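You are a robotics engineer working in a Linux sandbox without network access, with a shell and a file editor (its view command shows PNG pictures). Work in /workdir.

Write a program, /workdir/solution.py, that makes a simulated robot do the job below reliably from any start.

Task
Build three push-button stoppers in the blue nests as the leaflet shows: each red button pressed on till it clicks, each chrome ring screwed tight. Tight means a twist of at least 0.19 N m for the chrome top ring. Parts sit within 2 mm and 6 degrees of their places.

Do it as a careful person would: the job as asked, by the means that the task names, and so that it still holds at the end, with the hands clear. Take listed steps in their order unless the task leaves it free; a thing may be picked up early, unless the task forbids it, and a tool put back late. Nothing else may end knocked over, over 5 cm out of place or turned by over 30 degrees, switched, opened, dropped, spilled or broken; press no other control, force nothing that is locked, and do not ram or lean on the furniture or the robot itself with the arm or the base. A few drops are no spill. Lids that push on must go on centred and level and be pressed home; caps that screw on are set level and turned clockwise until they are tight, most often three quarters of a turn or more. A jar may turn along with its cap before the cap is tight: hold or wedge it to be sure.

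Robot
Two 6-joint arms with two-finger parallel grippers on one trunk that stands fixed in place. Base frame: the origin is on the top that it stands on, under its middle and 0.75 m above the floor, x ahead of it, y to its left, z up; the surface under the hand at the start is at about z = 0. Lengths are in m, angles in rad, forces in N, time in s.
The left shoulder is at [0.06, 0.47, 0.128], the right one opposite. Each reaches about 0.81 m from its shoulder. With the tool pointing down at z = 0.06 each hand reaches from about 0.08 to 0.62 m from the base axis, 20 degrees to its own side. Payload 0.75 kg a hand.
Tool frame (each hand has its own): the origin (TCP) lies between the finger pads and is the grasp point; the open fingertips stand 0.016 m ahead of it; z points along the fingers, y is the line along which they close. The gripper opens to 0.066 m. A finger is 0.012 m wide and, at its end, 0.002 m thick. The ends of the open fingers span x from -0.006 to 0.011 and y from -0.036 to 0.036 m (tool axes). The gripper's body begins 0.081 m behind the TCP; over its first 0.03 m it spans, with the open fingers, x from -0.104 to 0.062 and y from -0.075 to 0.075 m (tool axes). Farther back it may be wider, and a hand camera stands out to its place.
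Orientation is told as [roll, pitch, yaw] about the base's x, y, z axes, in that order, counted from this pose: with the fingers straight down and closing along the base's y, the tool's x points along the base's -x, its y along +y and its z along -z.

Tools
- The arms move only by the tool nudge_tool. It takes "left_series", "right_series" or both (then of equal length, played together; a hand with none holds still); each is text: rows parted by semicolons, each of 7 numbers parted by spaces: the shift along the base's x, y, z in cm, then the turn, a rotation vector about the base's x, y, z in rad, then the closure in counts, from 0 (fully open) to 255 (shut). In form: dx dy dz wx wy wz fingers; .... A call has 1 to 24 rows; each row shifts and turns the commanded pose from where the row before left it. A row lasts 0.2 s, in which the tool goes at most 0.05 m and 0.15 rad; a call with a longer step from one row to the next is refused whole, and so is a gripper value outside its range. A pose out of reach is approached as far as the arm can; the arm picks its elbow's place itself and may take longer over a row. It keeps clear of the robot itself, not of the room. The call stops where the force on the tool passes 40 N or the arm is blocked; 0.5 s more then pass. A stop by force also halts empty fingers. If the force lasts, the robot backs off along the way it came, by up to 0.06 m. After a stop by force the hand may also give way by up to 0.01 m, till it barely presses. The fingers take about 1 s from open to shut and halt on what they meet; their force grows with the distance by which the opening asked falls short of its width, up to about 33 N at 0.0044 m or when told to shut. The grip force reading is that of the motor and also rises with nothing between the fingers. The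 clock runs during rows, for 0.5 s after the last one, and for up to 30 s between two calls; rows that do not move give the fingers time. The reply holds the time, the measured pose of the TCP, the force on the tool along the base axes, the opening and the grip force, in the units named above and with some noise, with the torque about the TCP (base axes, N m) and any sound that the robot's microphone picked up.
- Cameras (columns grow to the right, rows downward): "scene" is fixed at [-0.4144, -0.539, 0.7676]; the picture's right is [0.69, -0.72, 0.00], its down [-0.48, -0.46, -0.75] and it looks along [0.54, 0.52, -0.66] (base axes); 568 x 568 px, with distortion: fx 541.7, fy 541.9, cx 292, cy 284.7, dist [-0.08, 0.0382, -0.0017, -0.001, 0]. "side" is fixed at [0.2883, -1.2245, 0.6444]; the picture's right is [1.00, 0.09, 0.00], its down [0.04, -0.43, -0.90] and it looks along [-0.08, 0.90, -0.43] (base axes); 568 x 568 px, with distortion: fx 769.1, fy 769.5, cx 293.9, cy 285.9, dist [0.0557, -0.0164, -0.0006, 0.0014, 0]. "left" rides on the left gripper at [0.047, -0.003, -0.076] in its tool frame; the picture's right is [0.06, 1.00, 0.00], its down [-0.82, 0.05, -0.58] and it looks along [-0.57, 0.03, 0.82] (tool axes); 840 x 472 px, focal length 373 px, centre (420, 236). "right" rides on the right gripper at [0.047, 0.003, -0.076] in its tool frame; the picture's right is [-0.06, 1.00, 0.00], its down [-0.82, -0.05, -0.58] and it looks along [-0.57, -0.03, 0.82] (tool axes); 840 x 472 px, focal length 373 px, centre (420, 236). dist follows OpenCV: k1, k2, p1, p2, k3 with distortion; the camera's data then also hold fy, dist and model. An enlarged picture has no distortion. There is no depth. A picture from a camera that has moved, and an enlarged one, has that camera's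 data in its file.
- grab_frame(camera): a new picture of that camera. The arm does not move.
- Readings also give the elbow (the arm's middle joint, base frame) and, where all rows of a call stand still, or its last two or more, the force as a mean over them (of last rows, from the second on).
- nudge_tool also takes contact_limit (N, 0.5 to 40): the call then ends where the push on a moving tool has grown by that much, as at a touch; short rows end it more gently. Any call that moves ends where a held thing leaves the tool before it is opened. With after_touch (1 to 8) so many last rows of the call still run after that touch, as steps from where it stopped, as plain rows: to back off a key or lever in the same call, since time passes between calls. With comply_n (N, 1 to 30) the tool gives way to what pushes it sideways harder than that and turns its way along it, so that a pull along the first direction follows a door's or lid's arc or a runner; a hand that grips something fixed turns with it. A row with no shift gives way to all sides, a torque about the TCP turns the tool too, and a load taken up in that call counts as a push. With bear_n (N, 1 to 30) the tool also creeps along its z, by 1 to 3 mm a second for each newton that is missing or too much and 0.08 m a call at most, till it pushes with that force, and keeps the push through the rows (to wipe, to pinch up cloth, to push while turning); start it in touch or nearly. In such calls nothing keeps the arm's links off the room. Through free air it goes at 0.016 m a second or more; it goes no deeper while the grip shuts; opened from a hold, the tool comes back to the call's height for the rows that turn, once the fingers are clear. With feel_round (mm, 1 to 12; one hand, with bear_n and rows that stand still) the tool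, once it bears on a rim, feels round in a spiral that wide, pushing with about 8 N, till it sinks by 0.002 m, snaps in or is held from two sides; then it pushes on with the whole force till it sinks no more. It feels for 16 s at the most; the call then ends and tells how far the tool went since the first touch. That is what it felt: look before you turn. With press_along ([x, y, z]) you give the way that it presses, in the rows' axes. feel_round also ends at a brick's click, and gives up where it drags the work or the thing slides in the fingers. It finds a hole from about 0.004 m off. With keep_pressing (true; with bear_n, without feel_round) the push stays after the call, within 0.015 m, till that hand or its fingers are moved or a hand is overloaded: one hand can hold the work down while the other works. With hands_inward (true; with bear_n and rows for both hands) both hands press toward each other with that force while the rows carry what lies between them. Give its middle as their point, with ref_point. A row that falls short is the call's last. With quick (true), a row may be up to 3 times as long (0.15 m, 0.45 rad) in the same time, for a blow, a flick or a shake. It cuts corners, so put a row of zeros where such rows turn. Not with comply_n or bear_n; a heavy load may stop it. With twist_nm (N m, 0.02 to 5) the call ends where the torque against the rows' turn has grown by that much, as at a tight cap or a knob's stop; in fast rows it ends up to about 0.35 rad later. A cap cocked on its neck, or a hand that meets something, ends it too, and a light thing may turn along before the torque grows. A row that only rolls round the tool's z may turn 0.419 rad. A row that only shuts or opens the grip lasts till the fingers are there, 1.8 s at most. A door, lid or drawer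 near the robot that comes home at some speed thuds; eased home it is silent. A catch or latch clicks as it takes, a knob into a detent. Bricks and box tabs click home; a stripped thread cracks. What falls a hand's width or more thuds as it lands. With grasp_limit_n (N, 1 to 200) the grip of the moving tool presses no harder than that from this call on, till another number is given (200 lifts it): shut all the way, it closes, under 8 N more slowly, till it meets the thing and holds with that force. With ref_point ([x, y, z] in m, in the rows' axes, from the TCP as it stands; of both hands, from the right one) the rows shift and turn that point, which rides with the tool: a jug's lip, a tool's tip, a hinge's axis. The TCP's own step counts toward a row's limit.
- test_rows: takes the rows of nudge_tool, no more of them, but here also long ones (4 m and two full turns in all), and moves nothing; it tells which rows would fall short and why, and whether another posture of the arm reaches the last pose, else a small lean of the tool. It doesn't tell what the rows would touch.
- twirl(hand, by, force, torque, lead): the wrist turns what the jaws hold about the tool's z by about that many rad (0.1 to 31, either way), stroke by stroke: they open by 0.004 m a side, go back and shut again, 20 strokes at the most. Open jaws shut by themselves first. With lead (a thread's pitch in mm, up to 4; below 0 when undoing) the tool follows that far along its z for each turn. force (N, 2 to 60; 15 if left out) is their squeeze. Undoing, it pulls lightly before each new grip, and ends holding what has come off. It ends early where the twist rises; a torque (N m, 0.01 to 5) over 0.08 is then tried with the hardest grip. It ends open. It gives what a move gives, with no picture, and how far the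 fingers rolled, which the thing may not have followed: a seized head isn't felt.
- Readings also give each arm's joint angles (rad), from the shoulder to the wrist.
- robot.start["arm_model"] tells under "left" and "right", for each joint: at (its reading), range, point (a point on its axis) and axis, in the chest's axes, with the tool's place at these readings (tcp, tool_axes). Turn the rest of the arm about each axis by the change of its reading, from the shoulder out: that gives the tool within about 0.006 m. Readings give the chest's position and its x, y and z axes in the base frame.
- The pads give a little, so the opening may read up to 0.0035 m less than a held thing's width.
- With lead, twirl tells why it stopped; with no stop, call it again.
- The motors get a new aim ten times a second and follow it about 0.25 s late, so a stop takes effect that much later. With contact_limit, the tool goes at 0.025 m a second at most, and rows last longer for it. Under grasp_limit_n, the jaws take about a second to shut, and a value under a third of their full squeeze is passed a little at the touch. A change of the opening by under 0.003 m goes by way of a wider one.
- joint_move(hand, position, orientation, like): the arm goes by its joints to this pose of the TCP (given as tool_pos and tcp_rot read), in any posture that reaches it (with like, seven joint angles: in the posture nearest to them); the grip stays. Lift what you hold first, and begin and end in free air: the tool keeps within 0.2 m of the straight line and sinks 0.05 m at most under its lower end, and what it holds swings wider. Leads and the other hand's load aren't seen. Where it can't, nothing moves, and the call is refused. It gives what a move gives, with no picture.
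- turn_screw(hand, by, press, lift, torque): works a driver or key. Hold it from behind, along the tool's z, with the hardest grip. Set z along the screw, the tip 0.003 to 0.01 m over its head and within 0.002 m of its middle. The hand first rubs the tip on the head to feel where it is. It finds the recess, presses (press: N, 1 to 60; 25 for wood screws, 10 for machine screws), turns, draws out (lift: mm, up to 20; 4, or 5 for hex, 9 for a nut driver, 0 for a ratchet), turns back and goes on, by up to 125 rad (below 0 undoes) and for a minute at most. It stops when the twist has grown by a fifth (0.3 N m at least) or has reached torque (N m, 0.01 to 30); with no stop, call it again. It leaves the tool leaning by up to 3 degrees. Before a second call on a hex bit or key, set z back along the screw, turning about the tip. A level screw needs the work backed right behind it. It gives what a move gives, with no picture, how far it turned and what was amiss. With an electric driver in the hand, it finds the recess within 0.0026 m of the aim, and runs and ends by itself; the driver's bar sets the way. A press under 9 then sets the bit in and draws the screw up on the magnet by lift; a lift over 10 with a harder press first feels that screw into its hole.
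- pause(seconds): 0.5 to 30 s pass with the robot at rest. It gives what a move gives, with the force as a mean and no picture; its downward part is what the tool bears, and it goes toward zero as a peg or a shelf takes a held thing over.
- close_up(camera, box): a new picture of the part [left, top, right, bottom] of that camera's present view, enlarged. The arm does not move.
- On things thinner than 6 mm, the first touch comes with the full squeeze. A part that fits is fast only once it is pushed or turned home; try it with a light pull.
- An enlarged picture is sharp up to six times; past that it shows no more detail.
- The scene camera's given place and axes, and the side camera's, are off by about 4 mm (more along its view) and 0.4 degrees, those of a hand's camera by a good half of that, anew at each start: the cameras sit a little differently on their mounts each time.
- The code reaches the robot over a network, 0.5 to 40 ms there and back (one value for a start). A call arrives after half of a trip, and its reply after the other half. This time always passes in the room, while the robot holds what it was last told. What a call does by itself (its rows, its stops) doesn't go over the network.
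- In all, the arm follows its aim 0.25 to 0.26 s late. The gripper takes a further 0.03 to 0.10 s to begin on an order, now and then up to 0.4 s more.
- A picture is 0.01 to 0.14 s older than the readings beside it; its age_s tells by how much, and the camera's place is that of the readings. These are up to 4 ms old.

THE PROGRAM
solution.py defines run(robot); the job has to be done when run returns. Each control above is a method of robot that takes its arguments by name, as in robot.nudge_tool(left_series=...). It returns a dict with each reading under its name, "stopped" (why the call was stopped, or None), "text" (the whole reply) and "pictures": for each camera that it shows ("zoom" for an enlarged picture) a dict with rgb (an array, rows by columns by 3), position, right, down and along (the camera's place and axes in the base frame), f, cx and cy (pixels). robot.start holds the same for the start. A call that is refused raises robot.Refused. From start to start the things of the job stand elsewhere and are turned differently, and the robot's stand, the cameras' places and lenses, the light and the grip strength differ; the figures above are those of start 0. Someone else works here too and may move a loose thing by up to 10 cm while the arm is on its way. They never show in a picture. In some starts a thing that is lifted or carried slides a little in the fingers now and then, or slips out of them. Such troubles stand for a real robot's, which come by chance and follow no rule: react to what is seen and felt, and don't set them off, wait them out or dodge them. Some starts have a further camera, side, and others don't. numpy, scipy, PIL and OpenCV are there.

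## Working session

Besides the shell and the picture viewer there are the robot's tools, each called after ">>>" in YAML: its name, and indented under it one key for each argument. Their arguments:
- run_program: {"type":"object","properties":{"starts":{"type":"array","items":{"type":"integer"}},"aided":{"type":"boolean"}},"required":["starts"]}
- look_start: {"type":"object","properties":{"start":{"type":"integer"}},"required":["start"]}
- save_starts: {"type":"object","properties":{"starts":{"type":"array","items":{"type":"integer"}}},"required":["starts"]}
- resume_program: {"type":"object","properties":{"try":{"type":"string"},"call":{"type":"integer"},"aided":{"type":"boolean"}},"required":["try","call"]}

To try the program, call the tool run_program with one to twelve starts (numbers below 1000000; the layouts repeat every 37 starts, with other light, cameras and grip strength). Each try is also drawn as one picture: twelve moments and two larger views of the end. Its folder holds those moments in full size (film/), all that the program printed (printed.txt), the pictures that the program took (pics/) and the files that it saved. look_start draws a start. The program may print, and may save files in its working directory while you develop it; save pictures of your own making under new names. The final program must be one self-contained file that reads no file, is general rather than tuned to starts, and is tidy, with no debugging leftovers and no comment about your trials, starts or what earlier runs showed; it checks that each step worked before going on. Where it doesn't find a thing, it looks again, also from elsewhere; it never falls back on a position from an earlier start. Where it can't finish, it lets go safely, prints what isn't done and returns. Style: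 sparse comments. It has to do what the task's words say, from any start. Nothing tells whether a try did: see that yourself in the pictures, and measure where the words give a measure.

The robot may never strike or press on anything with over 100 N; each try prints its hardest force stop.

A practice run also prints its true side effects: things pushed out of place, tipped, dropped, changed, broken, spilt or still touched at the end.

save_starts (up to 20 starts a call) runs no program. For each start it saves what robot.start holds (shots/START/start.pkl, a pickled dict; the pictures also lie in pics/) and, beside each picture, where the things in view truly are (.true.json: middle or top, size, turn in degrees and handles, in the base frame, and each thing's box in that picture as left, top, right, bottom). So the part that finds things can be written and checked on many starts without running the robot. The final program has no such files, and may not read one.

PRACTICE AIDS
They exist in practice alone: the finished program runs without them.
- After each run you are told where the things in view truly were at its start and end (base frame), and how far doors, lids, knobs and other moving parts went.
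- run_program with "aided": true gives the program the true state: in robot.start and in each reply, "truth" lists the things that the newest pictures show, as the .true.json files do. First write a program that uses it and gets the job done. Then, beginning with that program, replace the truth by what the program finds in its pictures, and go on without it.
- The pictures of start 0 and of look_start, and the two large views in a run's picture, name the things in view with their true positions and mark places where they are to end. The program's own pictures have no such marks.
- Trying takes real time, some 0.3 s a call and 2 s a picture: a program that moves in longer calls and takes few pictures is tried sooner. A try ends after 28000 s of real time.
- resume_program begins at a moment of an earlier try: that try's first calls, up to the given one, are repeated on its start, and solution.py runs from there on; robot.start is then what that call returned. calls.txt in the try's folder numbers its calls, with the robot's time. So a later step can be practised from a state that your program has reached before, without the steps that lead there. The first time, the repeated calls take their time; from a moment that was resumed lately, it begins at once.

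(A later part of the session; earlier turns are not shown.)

View /workdir/v/m.png

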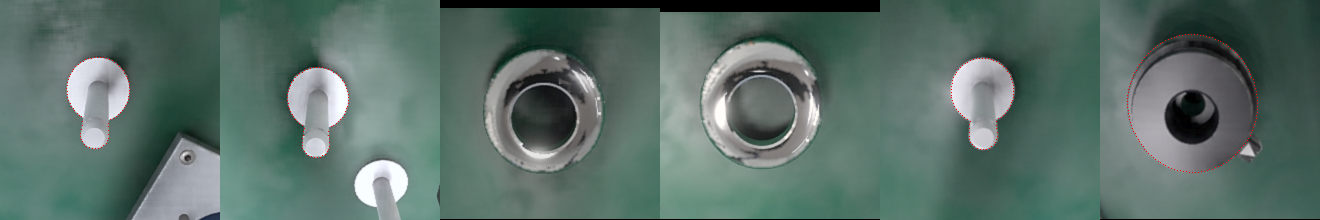

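```bash
cd /workdir && ls -la . src dev && cat dev/build.sh && cat src/m1_geom.py src/m2_arm.py
```

```text
.:
total 76
drwxr-xr-x  9 agent agent  4096 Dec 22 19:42 .
drwxr-xr-x 22 root  root   4096 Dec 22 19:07 ..
drwxr-xr-x  2 agent agent  4096 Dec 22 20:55 dev
drwxr-xr-x  2 agent agent  4096 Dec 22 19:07 pics
drwxr-xr-x 22 agent agent  4096 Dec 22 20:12 runs
drwxr-xr-x 22 agent agent  4096 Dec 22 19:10 shots
-rw-r--r--  1 agent agent 32814 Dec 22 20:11 solution.py
drwxr-xr-x  2 agent agent  4096 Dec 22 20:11 src
drwxr-xr-x  3 agent agent  4096 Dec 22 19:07 start0
drwxr-xr-x  2 agent agent  4096 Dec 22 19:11 v

dev:
total 1828
drwxr-xr-x 2 agent agent    4096 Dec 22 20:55 .
drwxr-xr-x 9 agent agent    4096 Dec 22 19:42 ..
-rw-r--r-- 1 agent agent     898 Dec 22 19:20 a1.py
-rw-r--r-- 1 agent agent     727 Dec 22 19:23 a2.py
-rw-r--r-- 1 agent agent     652 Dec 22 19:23 a3.py
-rw-r--r-- 1 agent agent    1145 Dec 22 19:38 a4.py
-rw-r--r-- 1 agent agent    1522 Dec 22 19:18 base0.py
-rwxr-xr-x 1 agent agent     188 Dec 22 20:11 build.sh
-rw-r--r-- 1 agent agent     806 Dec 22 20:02 c1.py
-rw-r--r-- 1 agent agent    1612 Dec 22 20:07 c2.py
-rw-r--r-- 1 agent agent     860 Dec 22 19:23 cam0.py
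-rw-r--r-- 1 agent agent    1057 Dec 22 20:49 d1.py
-rw-r--r-- 1 agent agent     541 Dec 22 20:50 d2.py
-rw-r--r-- 1 agent agent     746 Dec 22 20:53 d3.py
-rw-r--r-- 1 agent agent    1012 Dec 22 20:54 d4.py
-rw-r--r-- 1 agent agent    1482 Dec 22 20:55 d5.py
-rw-r--r-- 1 agent agent    2340 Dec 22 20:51 dim.py
-rw-r--r-- 1 agent agent    1114 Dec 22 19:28 err1.py
-rw-r--r-- 1 agent agent    1891 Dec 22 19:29 err2.py
-rw-r--r-- 1 agent agent    2592 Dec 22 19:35 fing.py
-rw-r--r-- 1 agent agent    2136 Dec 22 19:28 geo1.py
-rw-r--r-- 1 agent agent     555 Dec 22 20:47 h1.py
-rw-r--r-- 1 agent agent     574 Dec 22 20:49 h2.py
-rw-r--r-- 1 agent agent    1219 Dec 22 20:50 h3.py
-rw-r--r-- 1 agent agent    5084 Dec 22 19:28 jig0.py
-rw-r--r-- 1 agent agent 1730351 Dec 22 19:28 jigfit.pkl
-rw-r--r-- 1 agent agent     696 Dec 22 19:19 k0.py
-rw-r--r-- 1 agent agent    1229 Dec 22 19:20 kin.py
-rw-r--r-- 1 agent agent     634 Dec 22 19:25 mont.py
-rw-r--r-- 1 agent agent    1002 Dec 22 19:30 obs.py
-rw-r--r-- 1 agent agent    3260 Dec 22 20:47 off.py
-rw-r--r-- 1 agent agent     510 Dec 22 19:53 p1.py
-rw-r--r-- 1 agent agent     400 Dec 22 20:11 s1.py
-rw-r--r-- 1 agent agent     301 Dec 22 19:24 up.py

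src:
total 72
drwxr-xr-x 2 agent agent  4096 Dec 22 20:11 .
drwxr-xr-x 9 agent agent  4096 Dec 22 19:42 ..
-rw-r--r-- 1 agent agent  1123 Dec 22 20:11 dev_log.py
-rw-r--r-- 1 agent agent  3388 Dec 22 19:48 m1_geom.py
-rw-r--r-- 1 agent agent  4857 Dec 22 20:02 m2_arm.py
-rw-r--r-- 1 agent agent  7681 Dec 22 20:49 m3_view.py
-rw-r--r-- 1 agent agent  5588 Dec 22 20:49 m4_jig.py
-rw-r--r-- 1 agent agent  5714 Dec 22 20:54 m5_parts.py
-rw-r--r-- 1 agent agent 11724 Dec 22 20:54 m6_station.py
-rw-r--r-- 1 agent agent   921 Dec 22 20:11 t_data.py
-rw-r--r-- 1 agent agent  1539 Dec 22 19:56 t_pos.py
-rw-r--r-- 1 agent agent   839 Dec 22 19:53 t_step.py
#!/bin/bash
# build.sh [extra files...] -> solution.py
cd /workdir; cat src/m[0-9]*.py "$@" > solution.py; python3 -c "import ast;ast.parse(open('solution.py').read())"; wc -l solution.py
"""Builds three push-button stoppers in the blue nests, in the order of the leaflet."""
from dataclasses import dataclass, field

import cv2
import numpy as np
from scipy.optimize import least_squares
from scipy.spatial.transform import Rotation

MM = 1e-3


class Failed(Exception):
    pass


# ---------------------------------------------------------------- geometry

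def shift(x=0., y=0., z=0.):
    pose = np.eye(4)
    pose[:3, 3] = x, y, z
    return pose


def turn(x=0., y=0., z=0.):
    pose = np.eye(4)
    pose[:3, :3] = cv2.Rodrigues(np.array([x, y, z], float))[0]
    return pose


def inverse(pose):
    return np.linalg.inv(pose)


def carry(pose, points):
    return np.asarray(points, float) @ pose[:3, :3].T + pose[:3, 3]


def step_between(a, b):
    """Shift and rotation vector, in base axes, that take pose a to pose b."""
    return np.r_[b[:3, 3] - a[:3, 3], Rotation.from_matrix(b[:3, :3] @ a[:3, :3].T).as_rotvec()]


def stepped(pose, step):
    out = pose.copy()
    out[:3, :3] = turn(*step[3:])[:3, :3] @ pose[:3, :3]
    out[:3, 3] += step[:3]
    return out


def raised(pose, height):
    return shift(z=height) @ pose


def tool_pose(position, yaw=0., lean=0.):
    """Fingers down; a positive lean points them away from the camera's side."""
    return shift(*position) @ turn(z=yaw) @ turn(y=np.pi - lean)


def heading(vector):
    return np.arctan2(vector[1], vector[0])


def wrapped(angle):
    return (angle + np.pi) % (2 * np.pi) - np.pi


def distance(a, b):
    return np.hypot(a[0] - b[0], a[1] - b[1])


def ramp(x, low, high):
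    return np.clip((x - low) / (high - low), 0, 1)


# ---------------------------------------------------------------- kinematics

SHOULDER = {'left': np.array([.06, .47, .128]), 'right': np.array([.06, -.47, .128])}
JOINT_SIGN = {'left': np.array([-1, 1, 1, -1, 1, -1]), 'right': np.ones(6)}
LINKS = np.array([[0, 0, 0], [.05955, 0, .3], [0, 0, .2], [0, 0, .1], [0, 0, .1048], [0, 0, .095]])
JOINT_AXIS = (2, 1, 1, 2, 1, 2)
JOINT_LOW = np.array([-2.9, -1.7, .5, -2.9, -1.7, -2.93])
JOINT_HIGH = np.array([2.9, 1.15, 2.95, 2.9, 2.1, 2.93])


def forward(hand, q, jacobian=False):
    pose, columns = shift(*SHOULDER[hand]), []
    for angle, axis, link in zip(q, JOINT_AXIS, LINKS):
        columns.append(np.r_[pose[:3, 3], pose[:3, axis]])
        pose = pose @ turn(*np.eye(3)[axis] * angle) @ shift(*link)
    if not jacobian:
        return pose
    points, axes = np.hsplit(np.array(columns), 2)
    return pose, np.r_[np.cross(axes, pose[:3, 3] - points).T, axes.T]


def joints_for(hand, pose):
    """Elbow-up solution, or None if the wrist is out of reach."""
    upper, fore = np.linalg.norm(LINKS[1]), LINKS[2, 2] + LINKS[3, 2]
    crook = np.arctan2(LINKS[1, 0], LINKS[1, 2])
    x, y, z = carry(pose, -LINKS[4] - LINKS[5]) - SHOULDER[hand]
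    cosine = (x * x + y * y + z * z - upper ** 2 - fore ** 2) / (2 * upper * fore)
    if abs(cosine) > 1:
        return None
    bend = np.arccos(cosine)
    waist = np.arctan2(y, x)
    shoulder = np.arctan2(np.hypot(x, y), z) - np.arctan2(fore * np.sin(bend), upper + fore * cosine) - crook
    wrist = (turn(z=waist) @ turn(y=shoulder + bend + crook)).T @ pose
    return np.array([waist, shoulder, bend + crook, np.arctan2(wrist[1, 2], wrist[0, 2]),
                     np.arccos(np.clip(wrist[2, 2], -1, 1)), np.arctan2(wrist[2, 1], -wrist[2, 0])])


# ---------------------------------------------------------------- arms

FULL_OPENING = .066


def joint_lag(q, sense):
    """How far the command has to lead each joint to move it in the given sense."""
    droop = np.interp(q[1], [-.45, 0, .2, .6], [-.010, -.014, -.022, -.029])
    friction = np.array([.0025, np.clip(.015 + .011 * q[1], .010, .023), .0075, .003, .0045, .003])
    return np.array([0, droop, -.004, 0, 0, 0]) + sense * friction


class Arm:
    def __init__(self, robot, name):
        self.robot, self.name = robot, name
        self.offset = np.zeros(6)
        self.sense = np.zeros(6)
        self.closure = 0
        self.read(robot.start)
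        picture = robot.start['pictures'][name]
        self.mount = self.stated_mount = inverse(forward(name, self.q)) @ camera_pose(picture)
        grey = np.median(np.r_[picture['rgb'][260:300, 20:120], picture['rgb'][262:290, 720:820]], axis=(0, 1)) + 1
        self.white_balance = grey.mean() / grey

    def read(self, reply):
        """Blends the tool and joint readings, which are rounded independently."""
        value = lambda key: np.array(reply[f'{self.name}_{key}'])
        q = value('joint angles')[[0, 1, 3, 4, 5, 6]] * JOINT_SIGN[self.name]
        told = shift(*value('tool_pos'))
        told[:3, :3] = Rotation.from_euler('xyz', value('tcp_rot')).as_matrix() @ np.diag([-1, 1, -1])
        pose, jacobian = forward(self.name, q, True)
        weight = np.array([7, 7, 7, 1, 1, 1])
        self.q = q + np.linalg.lstsq(np.r_[jacobian * weight[:, None], np.eye(6)],
                                     np.r_[step_between(pose, told) * weight, np.zeros(6)], rcond=None)[0]
        self.width, self.reply = float(value('grip_width')), reply
        return reply

    @property
    def pose(self):
        return forward(self.name, self.q + self.offset)

    def solve(self, pose):
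        q = joints_for(self.name, pose)
        if q is None or (q - self.offset < JOINT_LOW).any() or (q - self.offset > JOINT_HIGH).any():
            return None
        return q - self.offset

    def text(self, steps):
        return ';'.join(' '.join(f'{v:.5f}' for v in np.r_[step[:3] * 100, step[3:]]) + f' {self.closure}'
                        for step in steps)

    def send(self, steps, **options):
        for first in range(0, len(steps), 24):
            series = {f'{self.name}_series': self.text(steps[first:first + 24])}
            reply = self.read(self.robot.nudge_tool(**series, **options))
            if reply['stopped']:
                break
        return reply

    def follow(self, path, rest=2, play=4e-4, **options):
        """Plays a path of joint angles, leading each joint by its droop and friction."""
        here, aims = self.q, [self.q + joint_lag(self.q, self.sense)]
        for q in path:
            sense = np.where(abs(q - here) > play, np.sign(q - here), self.sense)
            if len(aims) == 1 and (sense != self.sense).any():
                aims.append(here + joint_lag(here, sense))
            aims.append(q + joint_lag(q, sense))
            here, self.sense = q, sense
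        poses, steps = [forward(self.name, q) for q in aims], []
        for a, b in zip(poses, poses[1:]):
            step = step_between(a, b)
            if np.linalg.norm(step[3:]) < .003:
                step[3:] = 0
            count = int(max(np.linalg.norm(step[:3]) / .048, np.linalg.norm(step[3:]) / .145)) + 1
            steps += [step / count] * count
        return self.send(steps + [np.zeros(6)] * rest, **options)

    def line(self, start, goal, stride):
        step = step_between(start, goal)
        count = int(max(np.linalg.norm(step[:3]) / stride, np.linalg.norm(step[3:]) / .12)) + 1
        path = [self.solve(stepped(start, step * (k + 1) / count)) for k in range(count)]
        if any(q is None for q in path):
            raise Failed(f'the {self.name} arm cannot reach that far')
        return path

    def move(self, goal, stride=.02, rest=2, **options):
        return self.follow(self.line(self.pose, goal, stride), rest, **options)

    def steer(self, goal, point, gain=.75, **options):
        """Takes a point that rides with the tool toward where the goal pose puts it, without turning."""
        miss = carry(goal, point) - carry(self.pose, point)
        play = np.array([1, 6, 5, 2, 5, 1]) * 1e-3
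        return self.move(shift(*miss * [gain, gain, 1]) @ self.pose, .006, play=play, **options)

    def open(self, width=FULL_OPENING):
        self.closure = int(np.clip(255 * (1 - width / FULL_OPENING), 0, 255))
        return self.send([np.zeros(6)])

    def look(self):
        picture = self.robot.grab_frame(camera=self.name)['pictures'][self.name]
        q = joints_for(self.name, camera_pose(picture) @ inverse(self.stated_mount))
        return View(self, picture, self.q if q is None else q, self.width)
```

```bash
cd /workdir && cat src/m3_view.py src/m4_jig.py
```

```text
# ---------------------------------------------------------------- pictures

FINGERTIP = .016


def camera_pose(picture):
    u, _, v = np.linalg.svd(np.array([picture['right'], picture['down'], picture['along']], float).T)
    pose = shift(*picture['position'])
    pose[:3, :3] = u @ v
    return pose


def sample(image, uv):
    uv = np.clip(uv - .5, -9, 9999).astype(np.float32)
    return cv2.remap(image, uv[..., 0], uv[..., 1], cv2.INTER_LINEAR)


class View:
    """A hand camera's picture; its pose follows the arm's present calibration."""

    def __init__(self, arm, picture, q, opening):
        self.arm, self.q, self.opening = arm, q, opening
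        self.focal, self.centre = picture['f'], np.array([picture['cx'], picture['cy']])
        self.image = cv2.GaussianBlur((picture['rgb'] * arm.white_balance).astype(np.float32), (0, 0), .6)
        self.colours = colour_maps(self.image)
        self.update()

    def update(self):
        self.tool = forward(self.arm.name, self.q + self.arm.offset)
        self.pose = self.tool @ self.arm.mount
        self.eye = self.pose[:3, 3]
        self.clear = np.ones(self.image.shape[:2], np.float32)
        for side in (-1, 1):
            self.blank(self.clear, carry(self.tool, finger_corners(side, self.opening)), 3)

    def pixels(self, local):
        return local[..., :2] / np.maximum(local[..., 2:], .004) * self.focal + self.centre

    def project(self, points):
        return self.pixels((points - self.eye) @ self.pose[:3, :3])

    def blank(self, mask, points, margin=1):
        polygon = cv2.convexHull(self.project(points).astype(np.int32))
        cv2.fillConvexPoly(mask, polygon, 0)
        cv2.polylines(mask, [polygon], True, 0, 2 * margin)


def colour_maps(image):
    """Soft masks of the colours that matter; black and steel are told apart against the mat's brightness."""
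    r, g, b = np.log(cv2.GaussianBlur(image, (0, 0), .7) + 8).transpose(2, 0, 1)
    maps = {'blue': ramp(b - r, .45, .8) * ramp(b - g, .1, .3),
            'mat': ramp(g - r, .1, .24) * ramp(g - b, -.06, .04),
            'red': ramp(r - g, .3, .6) * ramp(b - g, -.4, -.2),
            'orange': ramp(r - b, .6, 1) * ramp(g - b, .25, .45) * ramp(r - g, .15, .35)}
    green = maps['mat'] > .9
    level = np.median(g[green]) if green.sum() > 2000 else np.log(75)
    sharp = np.log(image[..., 1] + 8)
    texture = cv2.blur(np.hypot(cv2.Sobel(sharp, -1, 1, 0), cv2.Sobel(sharp, -1, 0, 1)) / 8, (3, 3))
    maps['grey'] = np.clip(1 - sum(maps.values()), 0, 1)
    maps['steel'] = maps['grey'] * ramp(g - level, .15, .45)
    maps['black'] = maps['grey'] - maps['steel']
    maps['wire'] = maps['grey'] * ramp(texture, .02, .045) * ramp(cv2.dilate(g, np.ones((3, 3))) - level, -.1, .2)
    return maps


def finger_corners(side, opening):
    corners = np.array([[8.5, 0, 16], [-1, 0, 16], [8.5, 2, 16], [-18, 0, -60], [31, 0, -60], [31, 32, -60],
                        [-18, 32, -60]]) * MM
    return (corners + [0, opening / 2, 0]) * [1, side, 1]


# ---------------------------------------------------------------- fitting outlines to pictures

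ROUND = np.linspace(0, 2 * np.pi, 48, endpoint=False)


def lathe(*profile, x=0, y=0):
    """Points of a round, convex piece from (radius, height) pairs in mm."""
    return np.vstack([np.c_[x + r * np.cos(ROUND), y + r * np.sin(ROUND), np.full(len(ROUND), z)]
                      for r, z in profile]) * MM


def block(xs, ys, zs):
    return np.array([[x, y, z] for x in xs for y in ys for z in zs]) * MM


def silhouette(view, pose, piece, spacing=3):
    """Evenly spaced points of a convex piece's outline, with outward normals in the picture."""
    uv = view.project(carry(pose, piece))
    order = cv2.convexHull(uv.astype(np.float32), returnPoints=False).ravel()
    order = np.r_[order, order[0]]
    sides = np.diff(uv[order], axis=0)
    lengths = np.linalg.norm(sides, axis=1) + 1e-9
    ends = np.cumsum(lengths)
    count = int(np.clip(ends[-1] / spacing, 16, 160))
    along = (np.arange(count) + .5) * ends[-1] / count
    k = np.searchsorted(ends, along)
    back = ((ends[k] - along) / lengths[k])[:, None]
    return piece[order[k]] * back + piece[order[k + 1]] * (1 - back), sides[k, ::-1] * [1, -1] / lengths[k, None]


def covered(view, pose, points, piece):
    """How many pixels deep the points lie inside a piece's outline."""
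    polygon = cv2.convexHull(view.project(carry(pose, piece)).astype(np.float32))
    return np.array([cv2.pointPolygonTest(polygon, (u, v), True) for u, v in view.project(carry(pose, points)).tolist()])


def find_edges(view, uv, normals, inner, outer, reach):
    """Offsets along the normals to the strongest edge between the two colours."""
    offsets = np.arange(-reach - 4, reach + 4.1, .5)
    line = uv[:, None] + normals[:, None] * offsets[:, None]
    colour, inner, outer = (sample(image, line) for image in (view.image, inner, outer))
    count, rows = len(offsets) - 16, np.arange(len(uv))
    contrast = np.linalg.norm(colour[:, 9:-7] - colour[:, 7:-9], axis=2)
    gate = (inner[:, 2:2 + count] + inner[:, 4:4 + count]) * (outer[:, 12:12 + count] + outer[:, 14:14 + count]) / 4
    k = np.clip((np.sqrt(contrast) * gate).argmax(1), 1, count - 2)
    for _ in range(2):
        k = np.clip(k + np.argmax([contrast[rows, k + d] for d in (-1, 0, 1)], axis=0) - 1, 1, count - 2)
    before, peak, after = (contrast[rows, k + d] for d in (-1, 0, 1))
    fraction = np.clip(.5 * (before - after) / np.minimum(before - 2 * peak + after, -1e-6), -1, 1)
    return offsets[8 + k] + .5 * fraction, (gate[rows, k] > .4) & (peak > 2.5)


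@dataclass
class Fit:
    pose: np.ndarray
    edges: int
    support: float
    information: np.ndarray


def fit_outline(view, outline, guess, spread, reaches, start=None, clear=None):
    """Moves a model until its outline lies on the picture's edges.

    The outline yields (points, normals, inner colour, outer colour). The spread is the doubt in the guess: six
    deviations along the base axes, or a matrix whose columns are the ways it may be wrong."""
    spread = np.asarray(spread, float)
    prior = np.linalg.inv(np.diag(spread ** 2) if spread.ndim == 1 else spread @ spread.T)
    pose, clear = guess if start is None else start, view.clear if clear is None else clear
    for reach in reaches:
        found, expected = [np.zeros((0, 7))], 0
        for points, normals, inner, outer in outline(view, pose):
            if len(points):
                uv = view.project(carry(pose, points))
                offset, good = find_edges(view, uv, normals, inner, outer, reach)
                visible = sample(clear, uv[None])[0] > .9
                found.append(np.c_[points, normals, uv + normals * offset[:, None]][good & visible])
                expected += visible.sum()
        points, normals, edges = np.hsplit(np.vstack(found), [3, 5])
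        for _ in range(4):
            world = carry(pose, points)
            local = (world - view.eye) @ view.pose[:3, :3]
            miss = ((edges - view.pixels(local)) * normals).sum(1)
            slope = np.c_[normals, -(normals * local[:, :2]).sum(1) / local[:, 2]] * view.focal / local[:, 2:]
            slope = slope @ view.pose[:3, :3].T
            jacobian = np.c_[slope, np.cross(world - pose[:3, 3], slope)]
            weighted = jacobian.T / (1 + (miss / max(.2 * reach, .5)) ** 2) / max(.3 * reach, 1) ** 2
            information = weighted @ jacobian
            pose = stepped(pose, np.linalg.solve(information + prior, weighted @ miss - prior @ step_between(guess, pose)))
    close = int((abs(miss) < 1.2).sum())
    return Fit(pose, close, close / max(expected, 1), information)


# ---------------------------------------------------------------- the jig, and calibration on it

NEST_PITCH = 85
NEST_TOP = .032


def jig_outline(view, pose):
    blue, mat, steel = (view.colours[name] for name in ('blue', 'mat', 'steel'))
    for y in (-NEST_PITCH, 0, NEST_PITCH):
        yield *silhouette(view, pose, lathe((26, 8), (26, 31), (25, 32), y=y)), blue, steel + mat
        floor, mouth = lathe((17, 8), y=y), lathe((17, 30), y=y)
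        for near, far in ((floor, mouth), (mouth, floor)):
            points, normals = silhouette(view, pose, near)
            shown = covered(view, pose, points, far) > 2
            yield points[shown], -normals[shown], blue, view.colours['grey']
    points, normals = silhouette(view, pose, block((-58, 42), (-135, 135), (0, 7.5)), 6)
    top = points[:, 2] > .007
    yield points[top], normals[top], steel, mat


def fingertip_outline(view, pose):
    for side in (-1, 1):
        corners = (np.array([[8.3, 0, 16], [-1, 0, 16], [-6.5, 0, -8.3]]) * MM + [0, view.opening / 2, 0]) * [1, side, 1]
        for a, b in zip(corners, corners[1:]):
            along = np.diff(view.project(carry(pose, [a, b])), axis=0)[0]
            normal = along[::-1] * [-side, side] / np.linalg.norm(along)
            points = np.linspace(a, b, 16)[1:-1]
            yield points, np.tile(normal, (len(points), 1)), view.colours['black'], 1 - view.colours['black']


def find_jig(view):
    """Best place for three blue rings in a row."""
    cell, height = .003, NEST_TOP - .006
    xs, ys = np.meshgrid(np.arange(0, .6, cell), np.arange(-.4, .4, cell), indexing='ij')
    top = sample(view.colours['blue'], view.project(np.dstack([xs, ys, np.full_like(xs, height)])))
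    u, v = np.mgrid[-45:46, -45:46] * cell
    best = 0, None
    for yaw in np.radians(np.arange(-60, 61, 4)):
        for pitch in np.array([.9, 1, 1.1]) * NEST_PITCH * MM:
            radius = np.min([np.hypot(u + k * pitch * np.sin(yaw), v - k * pitch * np.cos(yaw)) for k in (-1, 0, 1)], 0)
            rings = (radius < .029) & (radius > .012)
            score = cv2.filter2D(top, -1, (rings - 1. * ((radius > .036) & (radius < .046))) / rings.sum())
            if score.max() > best[0]:
                best = score.max(), shift(xs.flat[score.argmax()], ys.flat[score.argmax()]) @ turn(z=yaw)
    return best[1] if best[0] > .35 else None


def align_jig(view, guess):
    """Swings the expected jig about the camera until its nests cover the blue in the picture."""
    template = np.zeros_like(view.clear)
    for y in (-NEST_PITCH, 0, NEST_PITCH):
        nest = np.ones_like(template)
        view.blank(nest, carry(guess, lathe((26, 8), (26, 32), y=y)))
        template += 1 - nest
    template = (template - cv2.blur(template, (41, 41))) * view.clear
    score = cv2.matchTemplate(cv2.copyMakeBorder(view.colours['blue'], 50, 50, 50, 50, 0), template, cv2.TM_CCORR)
    down, right = np.array(np.unravel_index(score.argmax(), score.shape)) - 50
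    return view.pose @ turn(-down / view.focal, right / view.focal) @ inverse(view.pose) @ guess


class Calibration:
    """Joint offsets and camera mounts of both arms, and the jig's place, from views of the jig."""
    ARM_SPREAD = np.array([12, 12, 12, 50, 50, 50, 3, 3, 3, 6, 6, 6, 3, 3, 2]) * 1e-3
    LOOSENESS = np.diag(np.array([.4, .4, .4, 1.5, 1.5, 1.5]) ** 2) * 1e-6

    def __init__(self, arms, jig):
        self.arms, self.jig = arms, jig
        self.values = np.r_[np.zeros(15 * len(arms)), jig[:2, 3], heading(jig[:, 0])]
        self.spread = np.r_[np.tile(self.ARM_SPREAD, len(arms)), .2, .2, .3]
        self.expected = self.values.copy()
        self.sightings, self.fingertips = [], {arm: [] for arm in arms}

    def add(self, view, guess):
        fit = fit_outline(view, jig_outline, guess, [.03] * 3 + [.12] * 3, (16, 12, 8, 5, 3, 2, 2))
        if fit.edges < 90 or fit.support < .45:
            return False
        axes = np.kron(np.eye(2), fit.pose[:3, :3])
        doubt = np.linalg.inv(axes.T @ fit.information @ axes + np.eye(6) * 100) * 4 + self.LOOSENESS
        self.sightings.append((view.arm, view.q, inverse(view.pose) @ fit.pose, np.linalg.inv(np.linalg.cholesky(doubt))))
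        tips = fit_outline(view, fingertip_outline, view.tool, [.004] * 3 + [1e-5] * 3, (26, 14, 8, 4, 2, 2), clear=np.ones_like(view.clear))
        if tips.support > .65:
            self.fingertips[view.arm].append((inverse(view.pose) @ tips.pose)[:3, 3])
        self.solve()
        view.update()
        return True

    def residuals(self, values):
        x, y, yaw = values[-3:]
        jig, out = shift(x, y) @ turn(z=yaw), []
        own = dict(zip(self.arms, values[:-3].reshape(-1, 15)))
        for arm, q, seen, weight in self.sightings:
            camera = shift(*own[arm][12:]) @ forward(arm.name, q + own[arm][:6]) @ stepped(arm.stated_mount, own[arm][6:12])
            out.append(weight @ step_between(np.eye(4), inverse(jig) @ camera @ seen))
        for arm, seen in self.fingertips.items():
            if seen:
                out.append(carry(stepped(arm.stated_mount, own[arm][6:12]), np.median(seen, axis=0)) / .0004)
        return np.concatenate(out + [(values - self.expected) / self.spread])

    def solve(self):
        self.values = least_squares(self.residuals, self.values, x_scale=self.spread, loss='soft_l1', f_scale=2).x
        x, y, yaw = self.values[-3:]
        self.jig = shift(x, y) @ turn(z=yaw)
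        for arm, own in zip(self.arms, self.values[:-3].reshape(-1, 15)):
            arm.offset, arm.mount = own[:6], stepped(arm.stated_mount, own[6:12])
```

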